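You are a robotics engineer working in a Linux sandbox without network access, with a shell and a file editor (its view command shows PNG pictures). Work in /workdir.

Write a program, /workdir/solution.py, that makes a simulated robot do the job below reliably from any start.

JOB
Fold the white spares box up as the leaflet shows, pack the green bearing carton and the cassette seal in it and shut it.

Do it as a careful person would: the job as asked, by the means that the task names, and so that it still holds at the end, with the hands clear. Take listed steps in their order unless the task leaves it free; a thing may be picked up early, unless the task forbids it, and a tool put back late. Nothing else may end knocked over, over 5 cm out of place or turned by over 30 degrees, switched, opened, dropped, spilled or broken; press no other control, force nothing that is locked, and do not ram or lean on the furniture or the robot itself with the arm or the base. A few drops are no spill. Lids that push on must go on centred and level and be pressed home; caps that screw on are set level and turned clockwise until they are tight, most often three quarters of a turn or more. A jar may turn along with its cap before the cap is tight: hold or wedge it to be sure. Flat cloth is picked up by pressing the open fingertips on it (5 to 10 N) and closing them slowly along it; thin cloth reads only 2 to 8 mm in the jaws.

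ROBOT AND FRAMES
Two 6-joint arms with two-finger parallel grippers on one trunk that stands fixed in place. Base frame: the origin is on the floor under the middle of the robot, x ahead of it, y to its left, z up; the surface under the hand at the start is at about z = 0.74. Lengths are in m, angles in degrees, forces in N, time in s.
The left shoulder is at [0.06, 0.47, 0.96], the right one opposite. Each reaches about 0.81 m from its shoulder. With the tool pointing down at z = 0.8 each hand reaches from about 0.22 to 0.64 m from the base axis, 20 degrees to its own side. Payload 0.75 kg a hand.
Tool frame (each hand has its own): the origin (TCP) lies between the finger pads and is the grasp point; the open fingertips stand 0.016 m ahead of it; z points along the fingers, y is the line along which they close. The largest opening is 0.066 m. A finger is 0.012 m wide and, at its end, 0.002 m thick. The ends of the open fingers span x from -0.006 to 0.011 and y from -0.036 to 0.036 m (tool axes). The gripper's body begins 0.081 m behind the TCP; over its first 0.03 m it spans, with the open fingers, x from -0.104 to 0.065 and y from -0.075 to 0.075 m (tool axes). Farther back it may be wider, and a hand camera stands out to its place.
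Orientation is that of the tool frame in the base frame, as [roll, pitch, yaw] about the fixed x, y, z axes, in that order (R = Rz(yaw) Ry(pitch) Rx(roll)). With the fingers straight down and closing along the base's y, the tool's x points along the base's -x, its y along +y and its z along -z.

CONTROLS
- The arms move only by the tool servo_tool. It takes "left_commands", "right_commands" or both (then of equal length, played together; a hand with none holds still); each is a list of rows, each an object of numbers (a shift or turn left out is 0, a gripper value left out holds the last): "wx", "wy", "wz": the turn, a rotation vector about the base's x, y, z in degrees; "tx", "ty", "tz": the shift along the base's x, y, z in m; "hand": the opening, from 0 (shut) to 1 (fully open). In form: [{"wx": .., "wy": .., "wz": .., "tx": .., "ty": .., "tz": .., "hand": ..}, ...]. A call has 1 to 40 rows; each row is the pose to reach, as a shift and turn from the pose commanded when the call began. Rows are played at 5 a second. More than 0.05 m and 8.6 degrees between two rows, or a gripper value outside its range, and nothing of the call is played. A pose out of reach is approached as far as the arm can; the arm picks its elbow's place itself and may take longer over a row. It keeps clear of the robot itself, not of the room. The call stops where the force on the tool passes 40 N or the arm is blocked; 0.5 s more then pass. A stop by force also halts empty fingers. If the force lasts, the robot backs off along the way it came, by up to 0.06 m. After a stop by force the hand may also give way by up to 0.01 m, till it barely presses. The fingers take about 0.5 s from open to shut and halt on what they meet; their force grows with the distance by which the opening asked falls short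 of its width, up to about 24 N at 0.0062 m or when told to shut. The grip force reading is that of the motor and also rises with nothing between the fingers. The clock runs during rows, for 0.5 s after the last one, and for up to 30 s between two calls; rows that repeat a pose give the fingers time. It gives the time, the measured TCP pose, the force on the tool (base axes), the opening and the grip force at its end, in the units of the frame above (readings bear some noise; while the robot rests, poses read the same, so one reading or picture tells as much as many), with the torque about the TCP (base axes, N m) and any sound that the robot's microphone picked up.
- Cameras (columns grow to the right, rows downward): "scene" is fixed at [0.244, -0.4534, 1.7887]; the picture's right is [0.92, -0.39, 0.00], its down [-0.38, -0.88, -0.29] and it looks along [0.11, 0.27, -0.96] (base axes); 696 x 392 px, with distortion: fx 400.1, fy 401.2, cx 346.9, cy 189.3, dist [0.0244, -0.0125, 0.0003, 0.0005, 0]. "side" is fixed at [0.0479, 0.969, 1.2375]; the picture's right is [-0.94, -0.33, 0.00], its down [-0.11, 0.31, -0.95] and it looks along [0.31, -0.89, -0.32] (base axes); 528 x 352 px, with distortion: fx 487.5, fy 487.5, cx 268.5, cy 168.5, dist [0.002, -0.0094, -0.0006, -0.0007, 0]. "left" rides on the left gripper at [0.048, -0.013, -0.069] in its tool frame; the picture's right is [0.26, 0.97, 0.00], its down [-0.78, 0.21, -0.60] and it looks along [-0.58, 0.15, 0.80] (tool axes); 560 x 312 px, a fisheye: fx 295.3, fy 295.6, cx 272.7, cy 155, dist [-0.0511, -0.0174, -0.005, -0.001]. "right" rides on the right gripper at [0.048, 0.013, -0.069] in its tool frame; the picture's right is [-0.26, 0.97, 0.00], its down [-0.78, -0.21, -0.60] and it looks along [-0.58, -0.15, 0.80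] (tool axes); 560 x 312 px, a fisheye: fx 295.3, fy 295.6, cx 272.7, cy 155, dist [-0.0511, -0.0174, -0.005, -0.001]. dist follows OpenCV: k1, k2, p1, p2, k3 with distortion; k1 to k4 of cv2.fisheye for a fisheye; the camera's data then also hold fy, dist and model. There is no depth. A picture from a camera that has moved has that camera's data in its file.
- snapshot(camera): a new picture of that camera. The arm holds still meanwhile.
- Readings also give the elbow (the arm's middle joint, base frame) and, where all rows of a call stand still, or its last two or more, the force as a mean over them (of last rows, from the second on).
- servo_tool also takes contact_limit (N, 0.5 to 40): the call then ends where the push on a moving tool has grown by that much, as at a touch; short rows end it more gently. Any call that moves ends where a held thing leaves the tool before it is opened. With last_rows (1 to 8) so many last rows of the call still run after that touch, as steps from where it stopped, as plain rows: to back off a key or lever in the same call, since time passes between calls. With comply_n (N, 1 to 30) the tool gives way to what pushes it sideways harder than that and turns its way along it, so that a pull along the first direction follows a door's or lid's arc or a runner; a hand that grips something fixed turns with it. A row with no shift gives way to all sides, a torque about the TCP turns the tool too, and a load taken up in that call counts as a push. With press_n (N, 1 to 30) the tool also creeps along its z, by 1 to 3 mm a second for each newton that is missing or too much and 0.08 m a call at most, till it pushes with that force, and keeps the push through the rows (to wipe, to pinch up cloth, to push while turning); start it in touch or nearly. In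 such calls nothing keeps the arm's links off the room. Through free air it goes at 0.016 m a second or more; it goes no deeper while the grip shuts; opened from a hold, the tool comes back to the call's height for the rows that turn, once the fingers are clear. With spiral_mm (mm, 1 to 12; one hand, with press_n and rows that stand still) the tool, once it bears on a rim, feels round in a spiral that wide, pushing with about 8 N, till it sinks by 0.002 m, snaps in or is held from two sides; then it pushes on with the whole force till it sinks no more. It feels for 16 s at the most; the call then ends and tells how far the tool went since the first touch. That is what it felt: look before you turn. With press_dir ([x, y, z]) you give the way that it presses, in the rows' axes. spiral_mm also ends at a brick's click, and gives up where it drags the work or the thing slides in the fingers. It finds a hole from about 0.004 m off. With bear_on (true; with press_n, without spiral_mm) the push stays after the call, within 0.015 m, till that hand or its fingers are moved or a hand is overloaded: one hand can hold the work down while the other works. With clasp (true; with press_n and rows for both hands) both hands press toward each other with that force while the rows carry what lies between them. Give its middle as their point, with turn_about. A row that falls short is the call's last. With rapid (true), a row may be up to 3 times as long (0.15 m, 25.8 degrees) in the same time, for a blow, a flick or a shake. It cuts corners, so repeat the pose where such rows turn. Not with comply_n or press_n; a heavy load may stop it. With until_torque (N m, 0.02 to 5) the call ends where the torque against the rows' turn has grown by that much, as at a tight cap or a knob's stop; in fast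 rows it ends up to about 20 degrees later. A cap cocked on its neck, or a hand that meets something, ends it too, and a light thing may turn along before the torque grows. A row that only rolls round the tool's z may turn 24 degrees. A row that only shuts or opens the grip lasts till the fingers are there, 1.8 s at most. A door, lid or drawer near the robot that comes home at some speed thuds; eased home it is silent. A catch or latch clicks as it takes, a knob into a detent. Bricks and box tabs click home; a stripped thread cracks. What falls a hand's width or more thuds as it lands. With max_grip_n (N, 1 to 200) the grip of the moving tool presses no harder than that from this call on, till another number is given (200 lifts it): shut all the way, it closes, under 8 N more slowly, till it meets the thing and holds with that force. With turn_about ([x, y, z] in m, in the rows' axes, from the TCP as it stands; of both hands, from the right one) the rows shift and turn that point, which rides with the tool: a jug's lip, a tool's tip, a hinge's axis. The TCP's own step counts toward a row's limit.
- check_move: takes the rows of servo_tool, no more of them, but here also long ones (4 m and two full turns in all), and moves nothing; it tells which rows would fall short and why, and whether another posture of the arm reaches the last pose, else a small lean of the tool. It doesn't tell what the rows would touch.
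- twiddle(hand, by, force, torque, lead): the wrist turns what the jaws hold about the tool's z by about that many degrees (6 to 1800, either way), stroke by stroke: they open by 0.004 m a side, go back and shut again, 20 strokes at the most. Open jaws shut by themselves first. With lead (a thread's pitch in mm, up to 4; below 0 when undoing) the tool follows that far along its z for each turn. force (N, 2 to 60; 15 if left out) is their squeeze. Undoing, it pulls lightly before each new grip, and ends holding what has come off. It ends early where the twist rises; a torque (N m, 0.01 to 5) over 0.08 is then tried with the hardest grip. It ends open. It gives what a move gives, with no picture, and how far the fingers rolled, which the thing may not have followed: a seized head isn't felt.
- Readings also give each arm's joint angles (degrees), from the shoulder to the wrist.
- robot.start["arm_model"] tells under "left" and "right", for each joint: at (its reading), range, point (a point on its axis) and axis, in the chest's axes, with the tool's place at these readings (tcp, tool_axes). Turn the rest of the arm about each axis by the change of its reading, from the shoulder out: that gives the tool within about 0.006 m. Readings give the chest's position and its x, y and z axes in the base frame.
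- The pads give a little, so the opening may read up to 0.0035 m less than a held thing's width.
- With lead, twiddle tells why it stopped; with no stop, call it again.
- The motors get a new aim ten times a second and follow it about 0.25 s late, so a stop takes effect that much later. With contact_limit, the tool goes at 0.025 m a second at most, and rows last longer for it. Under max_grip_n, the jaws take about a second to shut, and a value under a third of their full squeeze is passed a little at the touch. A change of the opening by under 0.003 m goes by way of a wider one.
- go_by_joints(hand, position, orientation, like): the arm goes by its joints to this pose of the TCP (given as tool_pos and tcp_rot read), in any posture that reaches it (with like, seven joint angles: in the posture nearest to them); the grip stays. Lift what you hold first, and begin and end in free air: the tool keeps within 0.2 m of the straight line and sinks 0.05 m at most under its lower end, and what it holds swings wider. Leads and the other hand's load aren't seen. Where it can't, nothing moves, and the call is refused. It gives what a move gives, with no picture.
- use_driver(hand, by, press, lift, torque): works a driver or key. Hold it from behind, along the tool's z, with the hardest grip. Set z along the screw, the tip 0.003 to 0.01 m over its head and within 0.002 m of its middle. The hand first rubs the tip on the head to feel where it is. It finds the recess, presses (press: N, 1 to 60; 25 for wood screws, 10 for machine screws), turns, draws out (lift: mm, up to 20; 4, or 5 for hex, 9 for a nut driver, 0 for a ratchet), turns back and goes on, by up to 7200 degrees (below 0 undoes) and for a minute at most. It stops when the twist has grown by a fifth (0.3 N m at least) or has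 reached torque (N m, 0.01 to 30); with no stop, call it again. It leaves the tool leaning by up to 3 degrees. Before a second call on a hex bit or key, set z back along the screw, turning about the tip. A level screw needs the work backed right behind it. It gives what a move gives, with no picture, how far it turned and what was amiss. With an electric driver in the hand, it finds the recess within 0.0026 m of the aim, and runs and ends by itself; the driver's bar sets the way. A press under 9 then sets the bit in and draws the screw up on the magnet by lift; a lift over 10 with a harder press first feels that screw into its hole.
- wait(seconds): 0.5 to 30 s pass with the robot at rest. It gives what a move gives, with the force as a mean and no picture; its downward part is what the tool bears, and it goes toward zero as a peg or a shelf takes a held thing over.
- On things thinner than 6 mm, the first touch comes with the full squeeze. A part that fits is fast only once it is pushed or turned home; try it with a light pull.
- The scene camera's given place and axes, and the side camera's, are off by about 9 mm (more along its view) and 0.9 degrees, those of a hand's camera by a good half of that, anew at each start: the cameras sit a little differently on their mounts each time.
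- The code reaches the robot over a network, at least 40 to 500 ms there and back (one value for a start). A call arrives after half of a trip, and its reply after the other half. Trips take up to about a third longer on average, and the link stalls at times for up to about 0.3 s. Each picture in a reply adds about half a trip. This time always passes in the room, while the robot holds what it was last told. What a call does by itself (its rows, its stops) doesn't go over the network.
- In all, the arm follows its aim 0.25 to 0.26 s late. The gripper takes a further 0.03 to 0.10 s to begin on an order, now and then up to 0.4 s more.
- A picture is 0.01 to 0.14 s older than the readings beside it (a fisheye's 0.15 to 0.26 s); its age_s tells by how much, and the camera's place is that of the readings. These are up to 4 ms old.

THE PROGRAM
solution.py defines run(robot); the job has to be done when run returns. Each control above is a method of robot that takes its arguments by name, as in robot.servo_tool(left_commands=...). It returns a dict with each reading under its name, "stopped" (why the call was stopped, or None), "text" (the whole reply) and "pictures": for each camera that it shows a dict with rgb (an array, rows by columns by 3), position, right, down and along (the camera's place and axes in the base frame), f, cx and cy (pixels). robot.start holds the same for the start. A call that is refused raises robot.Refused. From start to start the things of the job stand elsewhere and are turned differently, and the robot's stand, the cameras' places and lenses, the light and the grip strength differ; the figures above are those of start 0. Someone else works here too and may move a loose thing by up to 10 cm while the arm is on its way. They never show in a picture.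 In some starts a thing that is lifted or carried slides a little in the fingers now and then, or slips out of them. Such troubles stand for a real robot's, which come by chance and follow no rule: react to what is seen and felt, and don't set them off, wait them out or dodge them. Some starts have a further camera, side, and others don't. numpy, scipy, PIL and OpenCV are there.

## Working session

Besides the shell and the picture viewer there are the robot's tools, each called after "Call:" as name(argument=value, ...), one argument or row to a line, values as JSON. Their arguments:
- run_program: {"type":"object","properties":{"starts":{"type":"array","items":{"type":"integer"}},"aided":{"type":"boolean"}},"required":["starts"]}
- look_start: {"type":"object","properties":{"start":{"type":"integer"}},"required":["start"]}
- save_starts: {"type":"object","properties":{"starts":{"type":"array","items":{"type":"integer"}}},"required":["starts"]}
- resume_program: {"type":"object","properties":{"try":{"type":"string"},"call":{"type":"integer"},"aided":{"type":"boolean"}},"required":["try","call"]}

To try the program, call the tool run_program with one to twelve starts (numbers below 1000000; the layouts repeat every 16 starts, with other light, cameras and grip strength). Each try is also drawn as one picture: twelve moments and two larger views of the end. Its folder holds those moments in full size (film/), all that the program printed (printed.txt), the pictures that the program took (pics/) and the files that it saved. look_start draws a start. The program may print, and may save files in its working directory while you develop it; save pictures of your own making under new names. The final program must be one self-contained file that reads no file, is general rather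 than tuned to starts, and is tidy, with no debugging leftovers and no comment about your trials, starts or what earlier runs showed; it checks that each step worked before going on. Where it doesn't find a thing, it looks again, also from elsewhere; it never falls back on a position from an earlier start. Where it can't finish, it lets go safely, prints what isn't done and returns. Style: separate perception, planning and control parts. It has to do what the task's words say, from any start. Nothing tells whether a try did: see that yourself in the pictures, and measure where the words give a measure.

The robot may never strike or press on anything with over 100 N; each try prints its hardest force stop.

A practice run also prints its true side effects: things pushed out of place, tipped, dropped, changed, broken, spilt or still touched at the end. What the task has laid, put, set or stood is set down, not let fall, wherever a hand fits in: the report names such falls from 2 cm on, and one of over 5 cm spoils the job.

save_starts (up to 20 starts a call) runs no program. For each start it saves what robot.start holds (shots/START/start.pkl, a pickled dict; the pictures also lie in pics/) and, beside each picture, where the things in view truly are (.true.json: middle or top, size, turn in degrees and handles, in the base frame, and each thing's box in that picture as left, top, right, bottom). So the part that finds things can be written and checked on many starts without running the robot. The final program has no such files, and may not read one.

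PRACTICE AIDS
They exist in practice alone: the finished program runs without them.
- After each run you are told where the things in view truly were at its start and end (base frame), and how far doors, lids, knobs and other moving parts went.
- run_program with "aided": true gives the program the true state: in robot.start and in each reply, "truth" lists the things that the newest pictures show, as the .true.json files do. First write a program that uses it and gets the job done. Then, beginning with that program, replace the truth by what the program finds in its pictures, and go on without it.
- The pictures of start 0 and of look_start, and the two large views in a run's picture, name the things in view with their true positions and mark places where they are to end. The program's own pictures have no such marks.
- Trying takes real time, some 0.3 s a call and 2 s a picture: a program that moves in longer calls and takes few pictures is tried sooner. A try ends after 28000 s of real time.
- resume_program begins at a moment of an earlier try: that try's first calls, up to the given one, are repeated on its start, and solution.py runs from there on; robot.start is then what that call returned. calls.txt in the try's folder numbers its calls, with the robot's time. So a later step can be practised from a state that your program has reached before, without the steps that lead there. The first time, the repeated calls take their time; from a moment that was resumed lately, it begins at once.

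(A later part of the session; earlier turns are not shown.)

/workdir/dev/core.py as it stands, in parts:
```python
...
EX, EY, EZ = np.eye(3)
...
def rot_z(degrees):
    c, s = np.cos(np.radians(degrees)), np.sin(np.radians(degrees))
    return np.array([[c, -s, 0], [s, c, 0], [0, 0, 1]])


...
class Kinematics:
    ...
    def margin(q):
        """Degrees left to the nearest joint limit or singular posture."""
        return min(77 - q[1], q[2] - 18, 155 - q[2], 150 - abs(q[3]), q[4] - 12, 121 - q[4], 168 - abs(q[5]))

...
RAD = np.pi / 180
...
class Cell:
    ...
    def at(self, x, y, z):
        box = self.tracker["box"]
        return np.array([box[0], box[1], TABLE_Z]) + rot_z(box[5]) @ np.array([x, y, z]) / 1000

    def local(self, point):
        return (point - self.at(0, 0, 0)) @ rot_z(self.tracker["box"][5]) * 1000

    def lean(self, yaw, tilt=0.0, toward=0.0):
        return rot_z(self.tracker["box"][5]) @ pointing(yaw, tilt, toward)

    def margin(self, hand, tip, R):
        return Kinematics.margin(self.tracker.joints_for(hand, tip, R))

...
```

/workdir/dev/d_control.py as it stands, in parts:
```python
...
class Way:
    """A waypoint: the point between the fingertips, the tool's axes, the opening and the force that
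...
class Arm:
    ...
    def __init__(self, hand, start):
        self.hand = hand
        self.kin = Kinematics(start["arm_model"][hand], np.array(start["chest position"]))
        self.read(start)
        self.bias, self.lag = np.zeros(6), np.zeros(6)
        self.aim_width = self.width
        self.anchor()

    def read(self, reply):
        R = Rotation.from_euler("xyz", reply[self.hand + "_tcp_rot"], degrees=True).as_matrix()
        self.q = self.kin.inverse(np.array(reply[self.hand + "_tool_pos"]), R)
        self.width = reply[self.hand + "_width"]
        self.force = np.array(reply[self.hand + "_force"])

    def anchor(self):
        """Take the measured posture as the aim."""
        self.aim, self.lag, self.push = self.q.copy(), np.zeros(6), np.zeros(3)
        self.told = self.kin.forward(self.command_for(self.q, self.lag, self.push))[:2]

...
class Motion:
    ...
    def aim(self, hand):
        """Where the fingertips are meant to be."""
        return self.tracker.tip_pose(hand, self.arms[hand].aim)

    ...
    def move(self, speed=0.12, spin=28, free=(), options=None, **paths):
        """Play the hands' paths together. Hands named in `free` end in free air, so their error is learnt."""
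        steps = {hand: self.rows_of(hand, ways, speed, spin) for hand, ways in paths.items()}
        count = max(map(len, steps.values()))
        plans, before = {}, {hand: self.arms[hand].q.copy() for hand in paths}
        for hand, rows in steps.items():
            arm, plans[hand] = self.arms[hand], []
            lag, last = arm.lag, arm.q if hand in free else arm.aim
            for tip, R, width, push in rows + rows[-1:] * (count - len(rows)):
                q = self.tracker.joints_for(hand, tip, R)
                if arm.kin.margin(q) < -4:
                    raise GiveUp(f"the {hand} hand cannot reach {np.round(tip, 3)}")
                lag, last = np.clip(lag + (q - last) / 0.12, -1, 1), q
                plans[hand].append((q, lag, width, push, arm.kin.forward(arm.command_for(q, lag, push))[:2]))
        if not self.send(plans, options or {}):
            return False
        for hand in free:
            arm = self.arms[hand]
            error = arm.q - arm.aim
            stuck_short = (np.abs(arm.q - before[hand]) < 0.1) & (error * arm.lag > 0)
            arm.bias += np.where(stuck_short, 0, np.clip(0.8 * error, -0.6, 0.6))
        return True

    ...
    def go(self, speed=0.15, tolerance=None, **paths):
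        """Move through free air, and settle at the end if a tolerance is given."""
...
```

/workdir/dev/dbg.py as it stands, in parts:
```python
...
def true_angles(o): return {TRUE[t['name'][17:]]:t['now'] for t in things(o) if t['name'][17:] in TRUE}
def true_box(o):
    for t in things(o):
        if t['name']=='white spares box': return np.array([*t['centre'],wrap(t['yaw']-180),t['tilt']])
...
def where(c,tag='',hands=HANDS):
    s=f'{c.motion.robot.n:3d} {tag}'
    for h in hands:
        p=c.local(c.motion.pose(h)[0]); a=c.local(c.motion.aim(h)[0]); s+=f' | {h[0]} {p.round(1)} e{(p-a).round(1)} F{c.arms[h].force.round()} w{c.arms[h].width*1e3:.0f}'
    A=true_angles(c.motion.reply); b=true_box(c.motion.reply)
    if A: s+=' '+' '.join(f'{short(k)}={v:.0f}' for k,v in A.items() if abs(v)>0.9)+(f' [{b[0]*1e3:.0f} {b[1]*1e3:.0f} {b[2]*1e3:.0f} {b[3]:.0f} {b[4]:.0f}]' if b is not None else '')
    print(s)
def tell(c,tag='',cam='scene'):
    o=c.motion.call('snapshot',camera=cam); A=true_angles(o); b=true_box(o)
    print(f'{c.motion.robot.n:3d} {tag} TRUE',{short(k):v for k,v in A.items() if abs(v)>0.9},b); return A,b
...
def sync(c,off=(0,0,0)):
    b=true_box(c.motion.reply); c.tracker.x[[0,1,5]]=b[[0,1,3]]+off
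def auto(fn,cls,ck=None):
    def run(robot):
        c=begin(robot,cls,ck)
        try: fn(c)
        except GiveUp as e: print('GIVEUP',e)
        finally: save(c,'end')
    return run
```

```bash
cd /workdir; cat dev/a_geom.py dev/b_box.py
```

```text
"""Fold the white spares box, pack the bearing carton and the cassette seal, and shut the box."""
import cv2
import numpy as np
from scipy.ndimage import gaussian_filter, map_coordinates
from scipy.spatial.transform import Rotation

# ======================================================================================
# Geometry: frames, the arms, the hands and the cameras
# ======================================================================================

HANDS = ("left", "right")
EX, EY, EZ = np.eye(3)
TABLE_Z = 0.740
TIP_AHEAD = 0.016
FULL_OPEN = 0.066


class GiveUp(Exception):
    """The job cannot be carried on."""


def unit(v):
    v = np.asarray(v, float)
    return v / np.linalg.norm(v, axis=-1, keepdims=True)


def from_rotvec(w):
    return Rotation.from_rotvec(w, degrees=True).as_matrix()


def to_rotvec(R):
    return Rotation.from_matrix(R).as_rotvec(degrees=True)


def turn(axis, degrees):
    return from_rotvec(unit(axis) * degrees)


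def rot_y(degrees):
    c, s = np.cos(np.radians(degrees)), np.sin(np.radians(degrees))
    return np.array([[c, 0, s], [0, 1, 0], [-s, 0, c]])


def rot_z(degrees):
    c, s = np.cos(np.radians(degrees)), np.sin(np.radians(degrees))
    return np.array([[c, -s, 0], [s, c, 0], [0, 0, 1]])


def wrap(degrees):
    return (degrees + 180) % 360 - 180


def nearest_rotation(M):
    U, _, V = np.linalg.svd(M)
    return U @ V


def pointing(yaw, tilt=0.0, toward=0.0):
    """Fingers down, turned by `yaw`, then leant by `tilt` so that they point to the bearing `toward`."""
    return rot_z(toward) @ rot_y(-tilt) @ rot_z(yaw - toward) @ rot_y(180)


class Kinematics:
    """An arm with a ball wrist. Angles: bearing, upper arm from upright, elbow bend, roll, pitch, roll."""

    def __init__(self, model, chest):
        point = np.array(model["point"]) + chest
        self.shoulder = point[1]
        self.upper = np.linalg.norm(point[3] - point[1])
        self.fore = np.linalg.norm(point[5] - point[3])
        self.hand = np.linalg.norm(np.array(model["tcp"]) + chest - point[5])

    def forward(self, q):
        """TCP, tool axes, and a point and the direction of each joint's axis."""
        R1 = rot_z(q[0])
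        R3 = R1 @ rot_y(q[1] + q[2])
        R4 = R3 @ rot_z(q[3])
        R = R4 @ rot_y(q[4]) @ rot_z(q[5])
        elbow = self.shoulder + R1 @ rot_y(q[1])[:, 2] * self.upper
        wrist = elbow + R3[:, 2] * self.fore
        points = np.array([self.shoulder, self.shoulder, elbow, wrist, wrist, wrist])
        axes = np.array([EZ, R1[:, 1], R1[:, 1], R3[:, 2], R4[:, 1], R[:, 2]])
        return wrist + R[:, 2] * self.hand, R, points, axes

    def inverse(self, tcp, R):
        d = tcp - R[:, 2] * self.hand - self.shoulder
        cosine = (d @ d - self.upper ** 2 - self.fore ** 2) / (2 * self.upper * self.fore)
        bend = np.arccos(np.clip(cosine, -1, 1))
        upper = np.arctan2(np.hypot(d[0], d[1]), d[2]) - np.arctan2(
            self.fore * np.sin(bend), self.upper + self.fore * np.cos(bend))
        q = np.degrees([np.arctan2(d[1], d[0]), upper, bend])
        W = (rot_z(q[0]) @ rot_y(q[1] + q[2])).T @ R
        return np.r_[q, np.degrees([np.arctan2(W[1, 2], W[0, 2]), np.arccos(np.clip(W[2, 2], -1, 1)),
                                    np.arctan2(W[2, 1], -W[2, 0])])]

    @staticmethod
    def margin(q):
        """Degrees left to the nearest joint limit or singular posture."""
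        return min(77 - q[1], q[2] - 18, 155 - q[2], 150 - abs(q[3]), q[4] - 12, 121 - q[4], 168 - abs(q[5]))

    def levers(self, q):
        """Lever of the hand's weight about each joint."""
        _, R, points, axes = self.forward(q)
        return -np.cross(axes, points[4] + 0.08 * R[:, 2] - points)[:, 2]


def camera_mount(hand):
    """Place and axes of a hand's camera in its tool frame."""
    s = -1 if hand == "left" else 1
    right, along = unit([-0.26 * s, 0.97, 0]), unit([-0.58, -0.15 * s, 0.80])
    return np.array([0.048, 0.013 * s, -0.069]), nearest_rotation(np.c_[right, np.cross(along, right), along])


def finger_hull(side, width):
    """Corners of one finger in the tool frame."""
    sections = [(16, -4.8, 4.8, 0, 2), (-40, -25, 22, 5, 24), (-60, -27, 26, 2, 25), (-81, -27, 26, 2, 25)]
    return np.array([(x, side * (500 * width + y), z) for z, x0, x1, y0, y1 in sections
                     for x in (x0, x1) for y in (y0, y1)]) / 1000


def hand_balls(hand, width):
    """Balls (x, y, z, radius) in the tool frame that cover the hand."""
    balls = [(0, s * (500 * width + y), z, r) for s in (-1, 1)
             for y, z, r in ((1, 12, 6), (3, 2, 10), (7, -12, 15), (12, -32, 22), (14, -60, 26))]
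    balls += [(x, y, -96, 22) for x in (-14, 14) for y in (-58, -29, 0, 29, 58)]
    balls += [(0, 0, z, 36) for z in (-125, -160, -195)]
    balls += [(-97, 0, -112, 33), (-55, 0, -132, 24), (54, -13 if hand == "left" else 13, -78, 17)]
    return np.array(balls, float) / 1000


class Camera:
    """A picture with its lens and its place."""

    def __init__(self, picture):
        self.rgb = np.asarray(picture["rgb"])
        self.place = np.array(picture["position"], float)
        self.axes = nearest_rotation(np.c_[picture["right"], picture["down"], picture["along"]])
        self.focal = np.array([picture["f"], picture.get("fy", picture["f"])], float)
        self.centre = np.array([picture["cx"], picture["cy"]], float)
        self.dist = np.array(picture.get("dist", [0] * 5), float)
        self.fisheye = picture.get("model") == "fisheye"

    def project(self, points):
        X, k = (np.asarray(points) - self.place) @ self.axes, self.dist
        if self.fisheye:
            r = np.hypot(X[..., 0], X[..., 1]) + 1e-12
            angle = np.arctan2(r, X[..., 2])
            a2 = np.minimum(angle, 1.3) ** 2
            bent = angle * (1 + a2 * (k[0] + a2 * (k[1] + a2 * (k[2] + a2 * k[3]))))
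            return X[..., :2] * (bent / r)[..., None] * self.focal + self.centre
        x, y = (X[..., i] / np.maximum(X[..., 2], 1e-3) for i in (0, 1))
        r2 = np.minimum(x * x + y * y, 2)
        gain = 1 + r2 * (k[0] + r2 * (k[1] + r2 * k[4]))
        return np.stack([x * gain + 2 * k[2] * x * y + k[3] * (r2 + 2 * x * x),
                         y * gain + k[2] * (r2 + 2 * y * y) + 2 * k[3] * x * y], -1) * self.focal + self.centre

    def rays(self, pixels):
        """Unit directions, in the base frame, of an (n, 2) array of pixels."""
        K = np.array([[self.focal[0], 0, self.centre[0]], [0, self.focal[1], self.centre[1]], [0, 0, 1]])
        undistort = cv2.fisheye.undistortPoints if self.fisheye else cv2.undistortPoints
        flat = undistort(np.ascontiguousarray(pixels, float).reshape(-1, 1, 2), K, self.dist).reshape(-1, 2)
        return unit(np.c_[flat, np.ones(len(flat))]) @ self.axes.T

    def on_plane(self, pixels, z):
        d = self.rays(pixels)
        return self.place + d * ((z - self.place[2]) / d[:, 2])[:, None]

    def normals(self, points, tangents, outward):
        """Pixels of edge points, and the unit normals of those edges in the picture."""
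        pixels = self.project(points)
        along = self.project(points + 1e-3 * tangents) - pixels
        normal = unit(np.c_[-along[:, 1], along[:, 0]] + 1e-12)
        side = ((self.project(points + 1e-3 * outward) - pixels) * normal).sum(1)
        return pixels, normal * np.where(side < 0, -1, 1)[:, None]

    def gradient(self, points, normal):
        """How far a pixel moves along `normal` for each metre that its point moves."""
        pixels = self.project(points)
        return np.stack([((self.project(points + 1e-4 * e) - pixels) * normal).sum(1) for e in np.eye(3)], 1) / 1e-4


# ======================================================================================
# The box: panels and creases. Box frame: origin in the middle of the floor panel, x to the far
# side wall, y to the double front wall, z up from the middle of the card.
# ======================================================================================

CARD = 0.0027


class Panel:
    """A convex piece of the blank (mm), hinged to its parent along the first side of its outline."""

    def __init__(self, parent, pivot, axis, outline):
        self.parent = parent
        self.pivot = np.array([*pivot, 0.0]) / 1000
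        self.axis = np.array([*axis, 0.0])
        self.outline = np.c_[np.array(outline) / 1000, np.zeros(len(outline))]
        self.sides = np.roll(self.outline, -1, 0) - self.outline
        normals = unit(np.cross(self.sides, EZ))
        self.normals = normals * np.sign(((self.outline - self.outline.mean(0)) * normals).sum(1))[:, None]
        self.limits = (self.normals * self.outline).sum(1)


def make_panels():
    def band(parent, y0, y1, half0, half1, sense):
        return Panel(parent, (0, y0), (sense, 0), [(-half0, y0), (half0, y0), (half1, y1), (-half1, y1)])

    panels = {"floor": band(None, -101.5, 101.5, 96.5, 96.5, 1),
              "front": band("floor", 101.5, 152, 97, 97, 1),
              "rim": band("front", 152, 158, 94, 94, 1),
              "inner": band("rim", 158, 205.5, 94, 91.5, 1),
              "back": band("floor", -101.5, -152, 96.5, 96.5, -1),
              "lid": band("back", -152, -344, 92, 92, -1),
              "flap": band("lid", -344, -387, 86, 76, -1)}
    for s, side in ((1, "far"), (-1, "near")):
        def mirrored(points):
            return [(s * x, y) for x, y in points]
        panels[side] = Panel("floor", (s * 96.5, 0), (0, -s),
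                             mirrored([(96.5, -98), (96.5, 98), (146.5, 98), (146.5, -98)]))
        for e, end in ((1, "front"), (-1, "back")):
            ear = [(99.5, 98), (144.5, 98), (144.5, 135), (135, 157), (99.5, 157)]
            panels[f"{side} {end} ear"] = Panel(side, (0, e * 98), (e, 0), mirrored([(x, e * y) for x, y in ear]))
        wing = [(92, -338), (92, -160), (103, -163), (114, -171), (125, -186), (134, -206), (134, -323)]
        panels[f"{side} wing"] = Panel("lid", (s * 92, 0), (0, -s), mirrored(wing))
    return panels


PANELS = make_panels()
CREASES = [name for name in PANELS if name != "floor"]


def panel_frames(angles, R=np.eye(3), t=np.zeros(3)):
    """For each panel the rotation and shift that take it from the flat blank to its folded place."""
    frames = {"floor": (R, t)}
    for name in CREASES:
        panel = PANELS[name]
        R0, t0 = frames[panel.parent]
        fold = turn(panel.axis, angles.get(name, 0.0))
        frames[name] = (R0 @ fold, t0 + R0 @ (panel.pivot - fold @ panel.pivot))
    return frames


def first_hit(frames, origin, directions):
    """Distance along each ray to the nearest panel (inf where there is none), and that panel's number."""
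    nearest, which = np.full(len(directions), np.inf), np.full(len(directions), -1)
    for number, (name, (R, t)) in enumerate(frames.items()):
        o, d = (origin - t) @ R, directions @ R
        reach = -o[2] / np.where(np.abs(d[:, 2]) < 1e-9, 1e-9, d[:, 2])
        spot = o + d * reach[:, None]
        hit = (reach > 0) & (reach < nearest) & (spot @ PANELS[name].normals.T <= PANELS[name].limits).all(1)
        nearest[hit], which[hit] = reach[hit], number
    return nearest, which


def make_features():
    """Points on the blank's cut edges, creases and slots: panel, kind, place, direction, outward normal."""
    rows = []

    def add(name, kind, start, side, normal):
        length = np.linalg.norm(side)
        for u in np.arange(0.004, length - 0.002, 0.005):
            rows.append((name, kind, start + side * u / length, side / length, normal))

    for name in CREASES:
        panel = PANELS[name]
        for i, (start, side, normal) in enumerate(zip(panel.outline, panel.sides, panel.normals)):
            carries_child = i == 2 and name in ("front", "rim", "back") or name == "lid" or (
                name in ("far", "near") and i != 2)
            if i == 0 or not carries_child:
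                add(name, "crease" if i == 0 else "cut", start, side, normal)
    for s in (-1, 1):
        add("floor", "slot", np.array([s * 0.035, 0.094, 0]), EX * s * 0.036, EY)
    names, kinds, points, tangents, normals = map(np.array, zip(*rows))
    tabs = (names == "inner") & (normals[:, 1] > 0.9) & (np.abs(np.abs(points[:, 0]) - 0.053) < 0.017)
    points[tabs, 1] += 0.0025
    return names, kinds, points, tangents, normals


F_PANEL, F_KIND, F_POINT, F_TANGENT, F_NORMAL = make_features()


def carried_by(crease):
    """Names of the panels that turn with a crease."""
    names = [crease]
    for name in CREASES:
        if PANELS[name].parent in names:
            names.append(name)
    return names


F_MOVED_BY = {name: np.isin(F_PANEL, carried_by(name)) for name in CREASES}
```

View /workdir/start0/pics/000_scene.png

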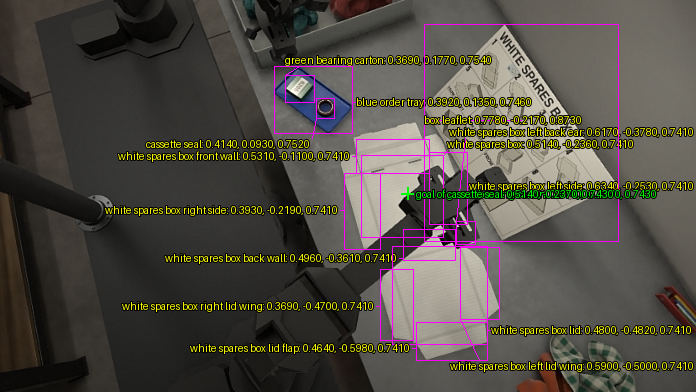

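```bash
cd /workdir; cat dev/c_percept.py; cat dev/tools.py; cat dev/build.py; python - <<'E'
import json
t=json.load(open('shots/7/pics/000_scene.true.json')) if __import__('os').path.exists('shots/7/pics/000_scene.true.json') else None
import glob
print(glob.glob('shots/7/*')+glob.glob('shots/7/*/*'))
if t:
    for x in (t['things'] if isinstance(t,dict) else t): print(x)
E
```

```text
# ======================================================================================
# Perception: one filter holds the box's place and folds, and the errors of arms and cameras
# ======================================================================================

RAD = np.pi / 180


def profiles(image, pixels, normal, offsets):
    spots = pixels[:, None] + normal[:, None] * offsets[None, :, None]
    return map_coordinates(image, [spots[..., 1], spots[..., 0]], order=1, mode="constant", cval=np.nan)


def peaks(score, offsets):
    """Offset and height of the best inner peak in each row; height 0 where there is none."""
    with np.errstate(invalid="ignore"):
        inner = (score[:, 1:-1] >= score[:, :-2]) & (score[:, 1:-1] >= score[:, 2:])
    k = np.where(inner, score[:, 1:-1], 0).argmax(1)
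    row = np.arange(len(score))
    a, b, c = (np.nan_to_num(score[row, k + i]) for i in range(3))
    fine = np.clip((a - c) / (2 * (a - 2 * b + c) - 1e-9), -0.5, 0.5)
    return offsets[k + 1] + fine * (offsets[1] - offsets[0]), np.where(inner[row, k], b, 0)


class Tracker:
    """An iterated Kalman filter on picture edges. Lengths in m, angles in degrees."""

    def __init__(self, arms):
        self.arms = arms
        blocks = [("box", [1, 1, 3e-4, 0.05, 0.05, 90]), ("scene", [0.008] * 2 + [0.012] + [0.7] * 3),
                  ("scene jitter", [3e-4] * 3 + [0.01] * 3)] + [(name, [0.3]) for name in CREASES]
        for hand in HANDS:
            blocks += [(hand + " joints", [0.8, 0.8, 0.8, 2.5, 2.5, 2.5]), (hand + " tool", [0.002] * 3),
                       (hand + " mount", [0.005] * 3 + [0.4] * 3), (hand + " local", [0.0012] * 3 + [0.2] * 3)]
        ends = np.cumsum([len(sigma) for _, sigma in blocks])
        self.at = {name: np.arange(end - len(sigma), end) for (name, sigma), end in zip(blocks, ends)}
        self.sigma = np.concatenate([sigma for _, sigma in blocks])
        self.x, self.P = np.zeros(ends[-1]), np.diag(self.sigma ** 2)
        self.x[2] = TABLE_Z + CARD / 2
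        self.seen_from = {hand: (np.zeros(3), np.eye(3)) for hand in HANDS}

    def __getitem__(self, name):
        return self.x[self.at[name]]

    def angle(self, crease):
        return float(self[crease][0])

    def spread(self, name):
        return np.sqrt(np.diag(self.P)[self.at[name]])

    def forget(self, index, value, sigma):
        self.x[index] = value
        self.P[index, :] = self.P[:, index] = 0
        self.P[index, index] = np.square(sigma)

    def expect(self, crease, angle, sigma):
        self.forget(self.at[crease], angle, sigma)

    def loosen(self, shift, twist):
        """The box may have slid."""
        self.P[[0, 1, 5], [0, 1, 5]] += np.square([shift, shift, twist])

    def box_frame(self):
        x = self["box"]
        return from_rotvec([x[3], x[4], 0]) @ rot_z(x[5]), x[:3]

    def frames(self, **changed):
        return panel_frames({**{name: self.angle(name) for name in CREASES}, **changed}, *self.box_frame())

    # ---- arms and cameras

    def kinship(self, hand, tcp, R):
        """How much of the error found in the hand's last picture holds at this pose."""
        tcp0, R0 = self.seen_from[hand]
        return np.exp(-np.linalg.norm(tcp - tcp0) / 0.25 - np.linalg.norm(R - R0) / 2.5)

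    def tool_pose(self, hand, q):
        tcp, R, _, _ = self.arms[hand].kin.forward(q + self[hand + " joints"])
        local = self[hand + " local"] * self.kinship(hand, *self.arms[hand].kin.forward(q)[:2])
        return tcp + R @ self[hand + " tool"] + local[:3], from_rotvec(local[3:]) @ R

    def tip_pose(self, hand, q):
        tcp, R = self.tool_pose(hand, q)
        return tcp + R[:, 2] * TIP_AHEAD, R

    def joints_for(self, hand, tip, R):
        kin, local = self.arms[hand].kin, np.zeros(6)
        for _ in range(2):
            plain = from_rotvec(-local[3:]) @ R
            tcp = tip - R[:, 2] * TIP_AHEAD - local[:3] - plain @ self[hand + " tool"]
            q = kin.inverse(tcp, plain) - self[hand + " joints"]
            local = self[hand + " local"] * self.kinship(hand, *kin.forward(q)[:2])
        return q

    def take_in(self, name, picture):
        """Make a camera of a new picture, and renew the part of its error that is not lasting."""
        camera = Camera(picture)
        camera.name, camera.given = name, (camera.place, camera.axes)
        camera.light = gaussian_filter(np.log(camera.rgb.mean(2) + 6), 0.7)
        if name == "scene":
            index, keep = self.at["scene jitter"], 0.0
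        else:
            place, axes = camera_mount(name)
            R = camera.axes @ axes.T
            tcp = camera.place - R @ place
            camera.q, camera.width = self.arms[name].kin.inverse(tcp, R), self.arms[name].width
            index, keep = self.at[name + " local"], 0.97 * self.kinship(name, tcp, R)
            self.seen_from[name] = (tcp, R)
        self.x[index] *= keep
        self.P[index, :] *= keep
        self.P[:, index] *= keep
        self.P[index, index] += (1 - keep ** 2) * self.sigma[index] ** 2
        self.place(camera)
        return camera

    def place(self, camera):
        """Put a camera where the filter has it; return how its shift and turn follow from the state."""
        A = np.zeros((6, len(self.x)))
        if camera.name == "scene":
            error = self["scene"] + self["scene jitter"]
            camera.place, camera.axes = camera.given[0] + error[:3], from_rotvec(error[3:]) @ camera.given[1]
            A[:, self.at["scene"]] = A[:, self.at["scene jitter"]] = np.diag([1, 1, 1, RAD, RAD, RAD])
            return A
        hand = camera.name
        (tcp, R), (place, axes), mount = self.tool_pose(hand, camera.q), camera_mount(hand), self[hand + " mount"]
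        camera.place, camera.axes = tcp + R @ (place + mount[:3]), R @ from_rotvec(mount[3:]) @ axes
        _, _, points, directions = self.arms[hand].kin.forward(camera.q + self[hand + " joints"])
        A[:, self.at[hand + " joints"]] = RAD * np.c_[np.cross(directions, camera.place - points), directions].T
        A[:3, self.at[hand + " tool"]] = A[:3, self.at[hand + " mount"][:3]] = R
        A[3:, self.at[hand + " mount"][3:]] = RAD * R
        A[:3, self.at[hand + " local"][:3]] = np.eye(3)
        A[:, self.at[hand + " local"][3:]] = RAD * np.c_[np.cross(np.eye(3), camera.place - tcp), np.eye(3)].T
        return A

    def hidden(self, camera):
        """Mask of what the robot covers in a picture, and of a fisheye's dark rim."""
        mask = np.zeros(camera.rgb.shape[:2], np.uint8)
        for hand, arm in self.arms.items():
            if hand == camera.name:
                tcp, R = self.tool_pose(hand, camera.q)
                for side in (-1, 1):
                    hull = finger_hull(side, camera.width)
                    for k in (0, 4, 8):
                        cloud = hull[k:k + 8, None] + (hull[k:k + 8] - hull[k:k + 8, None]) * 0.5
                        pixels = camera.project(tcp + cloud.reshape(-1, 3) @ R.T)
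                        cv2.fillConvexPoly(mask, cv2.convexHull(np.clip(pixels, -2e3, 2e3).astype(np.int32)), 1)
                continue
            tcp, R = self.tool_pose(hand, arm.q)
            joints = arm.kin.forward(arm.q + self[hand + " joints"])[2]
            balls = hand_balls(hand, arm.width)
            balls = [(tcp + R @ b[:3], b[3] + 0.002) for b in balls] + [
                (a + (b - a) * u, 0.04 + 0.03 * near_elbow) for a, b in (joints[1:3], joints[[3, 2]])
                for u, near_elbow in zip(np.linspace(0, 1, 13), np.linspace(0, 1, 13) ** 2)]
            for centre, radius in balls:
                sight = centre - camera.place
                if unit(sight) @ camera.axes[:, 2] > 0.3 and np.linalg.norm(sight) > 1.2 * radius:
                    u = unit(np.cross(sight, camera.axes[:, 1]))
                    a = np.linspace(0, 2 * np.pi, 12)[:, None]
                    ring = centre + radius * (np.cos(a) * u + np.sin(a) * np.cross(unit(sight), u))
                    cv2.fillConvexPoly(mask, cv2.convexHull(camera.project(ring).astype(np.int32)), 1)
        if camera.fisheye:
            v, u = np.indices(mask.shape)
            mask[np.hypot(u - camera.centre[0], v - camera.centre[1]) > 0.9 * camera.focal[0]] = 1
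        return cv2.dilate(mask, np.ones((5, 5) if camera.fisheye else (3, 3), np.uint8)) > 0

    # ---- fitting

    def fit(self, measure, reaches):
        """Update the state by `measure(reach)`, which gives pixel errors, their slopes and their weights."""
        x0, information = self.x.copy(), np.linalg.inv(self.P)
        for reach in reaches:
            error, H, weight = measure(reach)
            scale, step = max(0.6, reach / 4), np.zeros(len(x0))
            for _ in range(4):
                w = weight / (1 + ((error - H @ step) / scale) ** 2) ** 1.5 / (2 * scale) ** 2
                total = information + H.T @ (H * w[:, None])
                step = np.linalg.solve(total, H.T @ (w * error) - information @ (self.x - x0))
            self.x += step
        self.P = np.linalg.inv(total)
        return np.abs(error - H @ step) < 1.2

    def fit_fingers(self, camera):
        """Find where the hand's camera sits by the outline of the open fingers; return the share that fits."""
        hand, rows = camera.name, []
        for s in (-1, 1):
            for a, b, n in (((4.8, -0.3, 16), (-4.8, -0.3, 16), 6), ((-4.8, -0.3, 16), (-15.6, 2.7, -14), 14),
                            ((4.8, 1.9, 16), (10.9, 14.9, -14), 14)):
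                a, b, inside = (np.array([x, s * (500 * camera.width + y), z]) / 1000 for x, y, z in (a, b, (0, 5, 0)))
                rows += [(a + (b - a) * u, unit(b - a), unit(a + (b - a) * u - inside))
                         for u in (np.arange(n) + 1.2) / (n + 1.4)]
        edge = [np.array(column) for column in zip(*rows)]

        def outline():
            self.place(camera)
            tcp, R = self.tool_pose(hand, camera.q)
            points = tcp + edge[0] @ R.T
            return (R, points, *camera.normals(points, edge[1] @ R.T, edge[2] @ R.T))

        def measure(reach):
            R, points, pixels, normal = outline()
            offsets = np.arange(-reach - 1.5, reach + 1.6, 0.5)
            light = np.exp(profiles(camera.light, pixels, normal, offsets))
            error, height = peaks((light[:, 4:] - light[:, :-4]) / light[:, :-4] ** 0.5, offsets[2:-2])
            slope, H = -camera.gradient(points, normal), np.zeros((len(points), len(self.x)))
            H[:, self.at[hand + " mount"]] = np.c_[slope @ R, RAD * np.cross(points - camera.place, slope) @ R]
            return error, H, 1.0 * (height > 1.5)

        _, _, pixels, normal = outline()
        shifts = np.mgrid[-40:41:2, -40:41:2].reshape(2, -1).T
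        dark = np.minimum(camera.light, np.percentile(camera.light, 8) + 0.9)
        spots = [(pixels + k * normal + shifts[:, None]).round().astype(int) for k in (5, -5)]
        outer, inner = (dark[s[..., 1].clip(0, len(dark) - 1), s[..., 0]] for s in spots)
        shift = shifts[(outer - inner).sum(1).argmax()]
        x0, information = self.x.copy(), np.linalg.inv(self.P)
        index = self.at[hand + " mount"][:3]
        slide = -(camera.axes[:, :2] @ (shift / camera.focal) * 0.095) @ self.tool_pose(hand, camera.q)[1]
        self.x[index] += slide
        self.P[index, index] += 0.004 ** 2
        share = self.fit(measure, (12, 8, 5, 3, 2)).mean()
        if share < 0.6:
            self.x, self.P = x0, np.linalg.inv(information)
        return share

    def features(self, camera, frames, chosen):
        """The chosen feature points as a picture shows them, and the kind of mark each should make."""
        index = np.nonzero(chosen)[0]
        number = np.array([list(frames).index(name) for name in F_PANEL[index]])
        Rs, ts = (np.array([frame[i] for frame in frames.values()])[number] for i in (0, 1))
        points, tangents, outward = (np.einsum("nij,nj->ni", Rs, a[index]) for a in (F_POINT, F_TANGENT, F_NORMAL))
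        points, face = points + ts, Rs[:, :, 2]
        parent = np.array([frames[PANELS[name].parent or name][0][:, 2] for name in F_PANEL[index]])
        flat = (F_KIND[index] != "cut") & ((face * parent).sum(1) > 0.985)
        bent = (F_KIND[index] == "crease") & ~flat
        sight = unit(points - camera.place)
        near_face = face * -np.sign((face * sight).sum(1))[:, None]
        outward[bent] = unit(-face[bent] - parent[bent] + 0.2 * outward[bent])
        points += np.where(bent[:, None], outward, near_face) * CARD / 2
        pixels, normal = camera.normals(points, tangents, outward)
        height, width = camera.light.shape
        seen = (pixels > 3).all(1) & (pixels < [width - 4, height - 4]).all(1) & (sight @ camera.axes[:, 2] > 0.4)
        reach, hit = first_hit(frames, camera.place, sight)
        seen &= (reach > np.linalg.norm(points - camera.place, axis=1) - 0.006) | (hit == number)
        seen &= np.abs((face * sight).sum(1)) > 0.15
        margin = np.clip(0.003 * camera.focal[0] / np.linalg.norm(points - camera.place, axis=1), 2.5, 8)[:, None]
        safe = np.where(seen[:, None], pixels, camera.centre)
        behind = first_hit(frames, camera.place, camera.rays(safe + margin * normal))[0]
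        gap = behind - np.linalg.norm(points - camera.place, axis=1)
        mark = np.where(flat, "line", np.where(np.isinf(behind), "outline", "shade"))
        slit = (mark == "shade") & ~bent & (gap < 0.008)
        seen &= ~slit & ~(bent & (mark == "shade"))
        return index[seen], points[seen], pixels[seen], normal[seen], mark[seen]

    @staticmethod
    def strength(light, mark):
        """How well each spot of a profile (half-pixel steps) shows its mark; 6 samples are lost at each end."""
        fall = light[:, 4:-8] - light[:, 8:-4] + 0 * (light[:, :-12] + light[:, 12:])
        groove = np.minimum(light[:, :-12], light[:, 12:]) - light[:, 6:-6]
        return np.where((mark == "line")[:, None], 4 * groove,
                        np.where((mark == "outline")[:, None], fall, 1.5 * np.abs(fall)))

    def fit_box(self, camera, reach, without=()):
        """Fit the box to a picture; return how many points agree and their share of those that should."""
        light = np.where(self.hidden(camera), np.nan, camera.light)
        chosen = ~np.isin(F_PANEL, [name for crease in without for name in carried_by(crease)])

        def measure(reach):
            A, frames = self.place(camera), self.frames()
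            index, points, pixels, normal, mark = self.features(camera, frames, chosen)
            offsets = np.arange(-reach - 3.5, reach + 3.6, 0.5)
            score = self.strength(profiles(light, pixels, normal, offsets), mark)
            error, height = peaks(score * np.exp(-0.5 * (offsets[6:-6] / reach) ** 2), offsets[6:-6])
            slope = camera.gradient(points, normal)
            H = -np.c_[slope, np.cross(points - camera.place, slope)] @ A
            H[:, :6] += np.c_[slope, RAD * np.cross(points - self["box"][:3], slope)]
            for name in CREASES:
                R, t = frames[name]
                lever = np.cross(points - R @ PANELS[name].pivot - t, slope) @ (R @ PANELS[name].axis)
                H[:, self.at[name][0]] = RAD * lever * F_MOVED_BY[name][index]
            weight = np.clip(height / 0.12 - 0.4, 0, 1) * np.where(mark == "outline", 1, 0.5 if reach < 9 else 0)
            clear = ~np.isnan(score[:, len(offsets) // 2 - 6])
            camera.marks = index[clear], pixels[clear], mark[clear], weight[clear]
            return error[clear], H[clear], weight[clear]

        reaches = [r for r in (45, 35, 26, 20, 15, 11, 8, 6, 4.5) if r <= reach] + [3, 3]
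        agree = self.fit(measure, reaches) & (camera.marks[3] > 0)
        camera.agree = agree
        self.place(camera)
        outline = camera.marks[2] == "outline"
        return int(agree.sum()), agree[outline].sum() / max(1, outline.sum())

    def find_blank(self, camera):
        """Search the table in the scene picture for the flat blank, and start the box's state there."""
        cell, z = 0.004, TABLE_Z + CARD
        xs, ys = np.arange(0.0, 0.95, cell), np.arange(-0.95, 0.65, cell)
        grid = np.stack([*np.meshgrid(xs, ys, indexing="ij"), np.full((len(xs), len(ys)), z)], -1)
        pixels = camera.project(grid)
        top = map_coordinates(np.where(self.hidden(camera), np.nan, camera.light), [pixels[..., 1], pixels[..., 0]],
                              order=1, cval=np.nan)
        white = np.nanpercentile(top, 96)
        top = np.nan_to_num(np.clip((top - white + 0.45) / 0.2, -1, 1)).astype(np.float32)
        best = (-np.inf,)
        for yaw in np.arange(-180, 180, 3):
            shape = np.zeros((221, 221), np.uint8)
            for panel in PANELS.values():
                corners = (panel.outline @ rot_z(yaw).T)[:, 1::-1] / cell + 110
                cv2.fillConvexPoly(shape, corners.round().astype(np.int32), 1)
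            ring = cv2.dilate(shape, np.ones((11, 11), np.uint8)) - shape
            score = cv2.filter2D(top, -1, (0.5 * shape - ring).astype(np.float32), borderType=cv2.BORDER_CONSTANT)
            i, j = np.unravel_index(score.argmax(), score.shape)
            best = max(best, (score[i, j] / (0.5 * shape.sum() + ring.sum()), xs[i], ys[j], yaw))
        self.forget([0, 1, 5], best[1:], [0.1, 0.1, 20])
        return best[0]


import json,glob,os,pickle,sys
import numpy as np,cv2
sys.path.insert(0,'/workdir/dev')
from base import *
def rundir(n): return glob.glob(f'/workdir/runs/{int(n):03d}_*')[0]
def loadcam(path):
    d=json.load(open(path[:-4]+'.json')); d['rgb']=cv2.imread(path)[...,::-1].copy(); return Cam(d)
def pics(n,cam='*'): return sorted(glob.glob(rundir(n)+f'/pics/*_{cam}.png'))
def montage(ims,cols,out,scale=1,labels=None):
    ims=[cv2.imread(i) if isinstance(i,str) else i for i in ims]
    ims=[cv2.resize(i,None,fx=scale,fy=scale,interpolation=cv2.INTER_CUBIC if scale>1 else cv2.INTER_AREA) for i in ims]
    H=max(i.shape[0] for i in ims); W=max(i.shape[1] for i in ims); rows=-(-len(ims)//cols)
    M=np.zeros((rows*H,cols*W,3),np.uint8)
    for k,i in enumerate(ims):
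        y,x=k//cols*H,k%cols*W; M[y:y+i.shape[0],x:x+i.shape[1]]=i
        if labels: cv2.putText(M,str(labels[k]),(x+4,y+16),0,0.5,(0,255,255),1)
    cv2.imwrite(out,M)
if __name__=='__main__':
    n=sys.argv[1]; cam=sys.argv[2]; cols=int(sys.argv[3]); sc=float(sys.argv[4]); P=pics(n,cam)
    if len(sys.argv)>5: P=eval('P['+sys.argv[5]+']')
    montage(P,cols,'/workdir/tmp/a.png',sc,[os.path.basename(p)[:-4] for p in P])
import sys,glob
parts=sorted(glob.glob('/workdir/dev/[a-f]_*.py'))
src=''.join(open(p).read() for p in parts)
open('/workdir/dev/core.py','w').write(src)
if len(sys.argv)>1 and sys.argv[1]=='final': open('/workdir/solution.py','w').write(src.rstrip()+'\n')
elif len(sys.argv)>1: open('/workdir/solution.py','w').write(src+open('/workdir/dev/dbg.py').read()+open(sys.argv[1]).read())
['shots/7/start.pkl', 'shots/7/pics', 'shots/7/pics/000_scene.png', 'shots/7/pics/000_left.json', 'shots/7/pics/000_left.png', 'shots/7/pics/000_side.true.json', 'shots/7/pics/000_scene.json', 'shots/7/pics/000_scene.true.json', 'shots/7/pics/000_right.true.json', 'shots/7/pics/000_right.png', 'shots/7/pics/000_left.true.json', 'shots/7/pics/000_side.json', 'shots/7/pics/000_right.json', 'shots/7/pics/000_side.png']
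{'name': 'white spares box', 'centre': [0.389, -0.094, 0.741], 'size': [0.193, 0.203, 0.003], 'yaw': 180.0, 'tilt': 0, 'foot_top_z': [0.74, 0.743], 'box': [295, 127, 403, 232]}
{'name': 'green bearing carton', 'centre': [0.58, 0.174, 0.754], 'size': [0.056, 0.056, 0.02], 'yaw': 51.0, 'tilt': 0, 'foot_top_z': [0.744, 0.764], 'box': [299, 300, 331, 332]}
{'name': 'white spares box inside', 'top': [0.389, -0.096, 0.743], 'size': [0.166, 0.166], 'yaw': 180.0}
{'name': 'cassette seal', 'centre': [0.509, 0.238, 0.752], 'size': [0.053, 0.053, 0.016], 'yaw': -132.0, 'tilt': 0, 'foot_top_z': [0.744, 0.76], 'box': [344, 319, 368, 343]}
{'name': 'teal t-shirt', 'centre': [0.423, 0.552, 0.794], 'corners': [[0.318, 0.625, 0.767], [0.418, 0.429, 0.757], [0.507, 0.48, 0.759], [0.459, 0.655, 0.817]], 'top_z': 0.881, 'own_corners': [[0.483, 0.559, 0.746], [0.472, 0.585, 0.745], [0.504, 0.553, 0.758], [0.461, 0.648, 0.783]], 'lies_open': 0.1, 'neck': [0.403, 0.602, 0.848]}
{'name': 'white spares box right side', 'centre': [0.267, -0.093, 0.741], 'moves': 'turns', 'axis': [0.01, 1.0, 0.0], 'pivot': [0.293, -0.093, 0.741], 'now': 0.0, 'shut_open': [90.0, 0.0], 'box': [369, 123, 421, 200]}
{'name': 'white spares box right back ear', 'centre': [0.267, -0.219, 0.741], 'handles': [[0.271, -0.241, 0.741]], 'moves': 'turns', 'axis': [-1.0, 0.01, 0.0], 'pivot': [0.266, -0.191, 0.741], 'now': 0.0, 'shut_open': [90.0, 0.0], 'box': [362, 105, 383, 128]}
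{'name': 'white spares box back wall', 'centre': [0.388, -0.221, 0.741], 'moves': 'turns', 'axis': [-1.0, 0.01, 0.0], 'pivot': [0.388, -0.196, 0.741], 'now': -0.0, 'shut_open': [90.0, 0.0], 'box': [288, 109, 369, 154]}
{'name': 'white spares box right front ear', 'centre': [0.269, 0.034, 0.741], 'handles': [[0.273, 0.057, 0.741]], 'moves': 'turns', 'axis': [1.0, -0.01, 0.0], 'pivot': [0.268, 0.005, 0.741], 'now': -0.0, 'shut_open': [90.0, 0.0], 'box': [403, 193, 427, 223]}
{'name': 'white spares box front wall', 'centre': [0.39, 0.033, 0.741], 'moves': 'turns', 'axis': [1.0, -0.01, 0.0], 'pivot': [0.39, 0.008, 0.741], 'now': -0.0, 'shut_open': [90.0, 0.0], 'box': [326, 202, 411, 253]}
{'name': 'white spares box left side', 'centre': [0.511, -0.095, 0.741], 'moves': 'turns', 'axis': [-0.01, -1.0, 0.0], 'pivot': [0.486, -0.095, 0.741], 'now': 0.0, 'shut_open': [90.0, 0.0], 'box': [276, 156, 325, 239]}
{'name': 'white spares box left back ear', 'centre': [0.51, -0.221, 0.741], 'handles': [[0.499, -0.243, 0.741]], 'moves': 'turns', 'axis': [-1.0, 0.01, 0.0], 'pivot': [0.511, -0.193, 0.741], 'now': 0.0, 'shut_open': [90.0, 0.0], 'box': [272, 136, 294, 163]}
{'name': 'white spares box right lid wing', 'centre': [0.275, -0.345, 0.741], 'handles': [[0.261, -0.356, 0.741]], 'moves': 'turns', 'axis': [0.01, 1.0, 0.0], 'pivot': [0.295, -0.342, 0.741], 'now': 0.0, 'shut_open': [90.0, 0.0], 'box': [332, 46, 364, 108]}
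{'name': 'white spares box lid', 'centre': [0.387, -0.342, 0.741], 'moves': 'turns', 'axis': [-1.0, 0.01, 0.0], 'pivot': [0.388, -0.246, 0.741], 'now': 0.0, 'shut_open': [90.0, 0.0], 'box': [262, 45, 359, 136]}
{'name': 'grey laundry tote', 'centre': [0.53, 0.54, 0.782], 'size': [0.49, 0.31, 0.085], 'yaw': 180.0, 'tilt': 0, 'foot_top_z': [0.74, 0.825], 'box': [390, 356, 503, 394]}
{'name': 'white spares box wall top', 'centre': [0.39, 0.061, 0.741], 'moves': 'turns', 'axis': [1.0, -0.01, 0.0], 'pivot': [0.39, 0.058, 0.741], 'now': -0.0, 'shut_open': [90.0, 0.0], 'box': [335, 222, 410, 254]}
```

```bash
cd /workdir; python - <<'E'
import re
s=open('dev/d_control.py').read()
s=s.replace('''        self.aim_width = self.width
        self.anchor()
''','''        self.aim_width = self.width
        self.anchor()
        self.adrift = False
''')
s=s.replace('''        self.aim, self.lag, self.push = self.q.copy(), np.zeros(6), np.zeros(3)
''','''        self.aim, self.lag, self.push, self.adrift = self.q.copy(), np.zeros(6), np.zeros(3), True
''')
s=s.replace('''            arm.bias += np.where(stuck_short, 0, np.clip(0.8 * error, -0.6, 0.6))
''','''            arm.bias += error if arm.adrift else np.where(stuck_short, 0, np.clip(0.8 * error, -0.6, 0.6))
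            arm.adrift = False
''')
open('dev/d_control.py','w').write(s)
E
cat > tmp/x.py <<'E'
SPEC={'far':((96.5,-20),0,50),'near':((-96.5,-20),180,50),'far wing':((92,-262),0,42),'near wing':((-92,-262),180,42),'flap':((0,-344),-90,43)}
def trial(c,name,N,start,push,fast,a=12,top=32,H='right'):
    m=c.motion; arm=c.arms[H]; off=(0,-.002,-.3)
    c0,bear,L=SPEC[name]; c0=np.r_[c0,0]; n=rot_z(bear)@EX
    def pose(a,phi,w,z,yaw): return c.at(*(c0-a*n+EZ*z+w/2*(np.cos(phi*RAD)*n+np.sin(phi*RAD)*EZ))),c.lean(yaw,phi,bear)
    tell(c); sync(c,off)
    yaw=max((bear+90,bear-90),key=lambda y:min(c.margin(H,*pose(a,p,60,3,y)) for p in(-5,15,35)))
    W=min(66,L+a+4)
    def P(phi,w,z): return pose(a,phi,w,z,yaw)
    def tips():
        t,R=m.pose(H); y=R[:,1]*np.sign(R[:,1]@(c.at(*n)-c.at(0,0,0))); w=arm.width
        Q=[c.local(t+s*y*w/2)-c0 for s in(-1,1)]; return np.array([[p@n,p[2]] for p in Q])
    def st(tag): print(f'  {m.robot.n:3d} {tag:7s}',tips().round(1).ravel(),f'w{arm.width*1e3:.1f} g{m.reply[H+"_grasp_force"]} F{arm.force.round()} ang',true_angles(m.reply).get(name),true_box(m.reply)[[0,1,3]])
    def mv(*ways,spin=20,**o): return m.move(speed=.05,spin=spin,options=o,**{H:list(ways)})
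    print('##',name,'N',N,'start',start,'push',push,'fast',fast,'yaw',yaw)
    t=m.aim(H)[0]
    m.go(right=[Way(np.r_[t[:2],max(t[2],.80)]),Way(*P(-7,W,60),W/1e3),Way(*P(-7,W,18))],tolerance=.0015)
    mv(Way(*P(-7,W,7)),Way(push=-10*EZ)); zo=tips()[1,1]
    mv(Way(*P(2,W,2))); zi=tips()[0,1]
    level=np.degrees(np.arcsin((zo-zi)/W))
    mv(Way(*P(level+start,W,zi),push=-push*EZ)); st('down'); print('   level',round(level,1),'zo',zo.round(1),'zi',zi.round(1))
    mv(Way(*P(level+start,L+a-1,zi),width=0.),*[Way()]*4,max_grip_n=N); st('pinch')
    for phi in ([top] if fast else np.arange(4,top+1,4)):
        w=arm.width*1e3
        if w<L-6: break
        mv(Way(*P(level+phi,w,zi)),spin=40); st(f'phi {phi:.0f}')
    mv(Way(push=-2*EZ),Way(width=W/1e3),max_grip_n=200)
    m.go(right=[Way(m.aim(H)[0]+.04*EZ,push=0*EZ)]); st('end')
    return true_angles(m.reply).get(name)
def main(c):
    names=['far','near','far wing','flap']; 
    for v in((10,-3,16,0),(13,-3,16,0),(11,-3,16,1),(14,-6,16,1),(8,-3,14,1),(18,-6,18,1)):
        r=trial(c,names[0],*v)
        if r>1: names.pop(0)
        if not names: break
run=auto(main,Cell,('011','cal'))
E
python dev/build.py tmp/x.py
```

```text
(no output)
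```

Call:
resume_program(
  try="011_start7",
  call=16,
  aided=true,
)

```text
start 7: the program crashed; ended at 43 s after 2 calls; force stops 0; side effects: none; picture: runs/022_start7/film.png
truly, at the start (base frame, m): white spares box middle [0.389, -0.094, 0.741], turned 180.0 degrees; green bearing carton middle [0.58, 0.174, 0.754], turned 51.0 degrees; white spares box inside top [0.389, -0.096, 0.743], turned 180.0 degrees; cassette seal middle [0.509, 0.238, 0.752], turned -132.0 degrees; teal t-shirt middle [0.423, 0.552, 0.794], its own corners (two of the hem, then the upper outer ends) [[0.483, 0.559, 0.746], [0.472, 0.585, 0.745], [0.504, 0.553, 0.758], [0.461, 0.648, 0.783]], the middle of its top edge [0.403, 0.602, 0.848], 10% lying open; white spares box right side middle [0.267, -0.093, 0.741], turned to 0.0 degrees (shut 90.0, open 0.0); white spares box right back ear middle [0.267, -0.219, 0.741], turned to 0.0 degrees (shut 90.0, open 0.0); white spares box back wall middle [0.388, -0.221, 0.741], turned to -0.0 degrees (shut 90.0, open 0.0); white spares box right front ear middle [0.269, 0.034, 0.741], turned to -0.0 degrees (shut 90.0, open 0.0); white spares box front wall middle [0.39, 0.033, 0.741], turned to -0.0 degrees (shut 90.0, open 0.0); white spares box left side middle [0.511, -0.095, 0.741], turned to 0.0 degrees (shut 90.0, open 0.0); white spares box left back ear middle [0.51, -0.221, 0.741], turned to 0.0 degrees (shut 90.0, open 0.0); white spares box right lid wing middle [0.275, -0.345, 0.741], turned to 0.0 degrees (shut 90.0, open 0.0); white spares box lid middle [0.387, -0.342, 0.741], turned to 0.0 degrees (shut 90.0, open 0.0); grey laundry tote middle [0.53, 0.54, 0.782], turned 180.0 degrees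; white spares box wall top middle [0.39, 0.061, 0.741], turned to -0.0 degrees (shut 90.0, open 0.0)
truly, at the end (base frame, m): white spares box middle [0.389, -0.094, 0.741], turned 180.0 degrees; green bearing carton middle [0.58, 0.174, 0.754], turned 51.0 degrees; white spares box inside top [0.389, -0.096, 0.743], turned 180.0 degrees; cassette seal middle [0.509, 0.238, 0.752], turned -132.0 degrees; white spares box left side middle [0.511, -0.095, 0.741], turned to 0.0 degrees (shut 90.0, open 0.0); white spares box left back ear middle [0.51, -0.221, 0.741], turned to 0.0 degrees (shut 90.0, open 0.0); white spares box left front ear middle [0.512, 0.032, 0.741], turned to -0.0 degrees (shut 90.0, open 0.0); white spares box back wall middle [0.388, -0.221, 0.741], turned to -0.0 degrees (shut 90.0, open 0.0); white spares box front wall middle [0.39, 0.033, 0.741], turned to -0.0 degrees (shut 90.0, open 0.0); white spares box wall top middle [0.39, 0.061, 0.741], turned to -0.0 degrees (shut 90.0, open 0.0); white spares box left lid wing middle [0.499, -0.347, 0.741], turned to 0.0 degrees (shut 90.0, open 0.0); white spares box inner wall middle [0.391, 0.089, 0.741], turned to 0.0 degrees (shut 90.0, open 0.0); box leaflet middle [0.746, -0.161, 0.873], turned -89.0 degrees; white spares box right side middle [0.267, -0.093, 0.741], turned to 0.0 degrees (shut 90.0, open 0.0); white spares box lid middle [0.387, -0.342, 0.741], turned to 0.0 degrees (shut 90.0, open 0.0); white spares box right back ear middle [0.267, -0.219, 0.741], turned to 0.0 degrees (shut 90.0, open 0.0)
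truly, parts that move: white spares box right side turns from 90 (shut) to 0 (open) degrees: 0 at the start, 0 to 0 on the way, 0 at the end; white spares box right back ear turns from 90 (shut) to 0 (open) degrees: 0 at the start, 0 to 0 on the way, 0 at the end; white spares box back wall turns from 90 (shut) to 0 (open) degrees: -0 at the start, -0 to -0 on the way, -0 at the end; white spares box right front ear turns from 90 (shut) to 0 (open) degrees: -0 at the start, -0 to -0 on the way, -0 at the end; white spares box front wall turns from 90 (shut) to 0 (open) degrees: -0 at the start, -0 to -0 on the way, -0 at the end; white spares box left side turns from 90 (shut) to 0 (open) degrees: 0 at the start, 0 to 0 on the way, 0 at the end; white spares box left back ear turns from 90 (shut) to 0 (open) degrees: 0 at the start, 0 to 0 on the way, 0 at the end; white spares box right lid wing turns from 90 (shut) to 0 (open) degrees: 0 at the start, 0 to 0 on the way, 0 at the end
 17  TRUE {} [ 0.389 -0.094  0.741  0.     0.   ]
## far N 10 start -3 push 16 fast 0 yaw 90
== end at call 18
Traceback (most recent call last):
  File "solution.py", line 903, in run
    try: fn(c)
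         ~~^^^
  File "solution.py", line 939, in main
    r=trial(c,names[0],*v)
  File "solution.py", line 923, in trial
    m.go(right=[Way(np.r_[t[:2],max(t[2],.80)]),Way(*P(-7,W,60),W/1e3),Way(*P(-7,W,18))],tolerance=.0015)
    ~~~~^^^^^^^^^^^^^^^^^^^^^^^^^^^^^^^^^^^^^^^^^^^^^^^^^^^^^^^^^^^^^^^^^^^^^^^^^^^^^^^^^^^^^^^^^^^^^^^^^
  File "solution.py", line 756, in go
    done = self.move(speed=speed, spin=35, free=list(paths), **paths)
  File "solution.py", line 713, in move
    arm.bias += error if arm.adrift else np.where(stuck_short, 0, np.clip(0.8 * error, -0.6, 0.6))
                         ^^^^^^^^^^
AttributeError: 'Arm' object has no attribute 'adrift'
```

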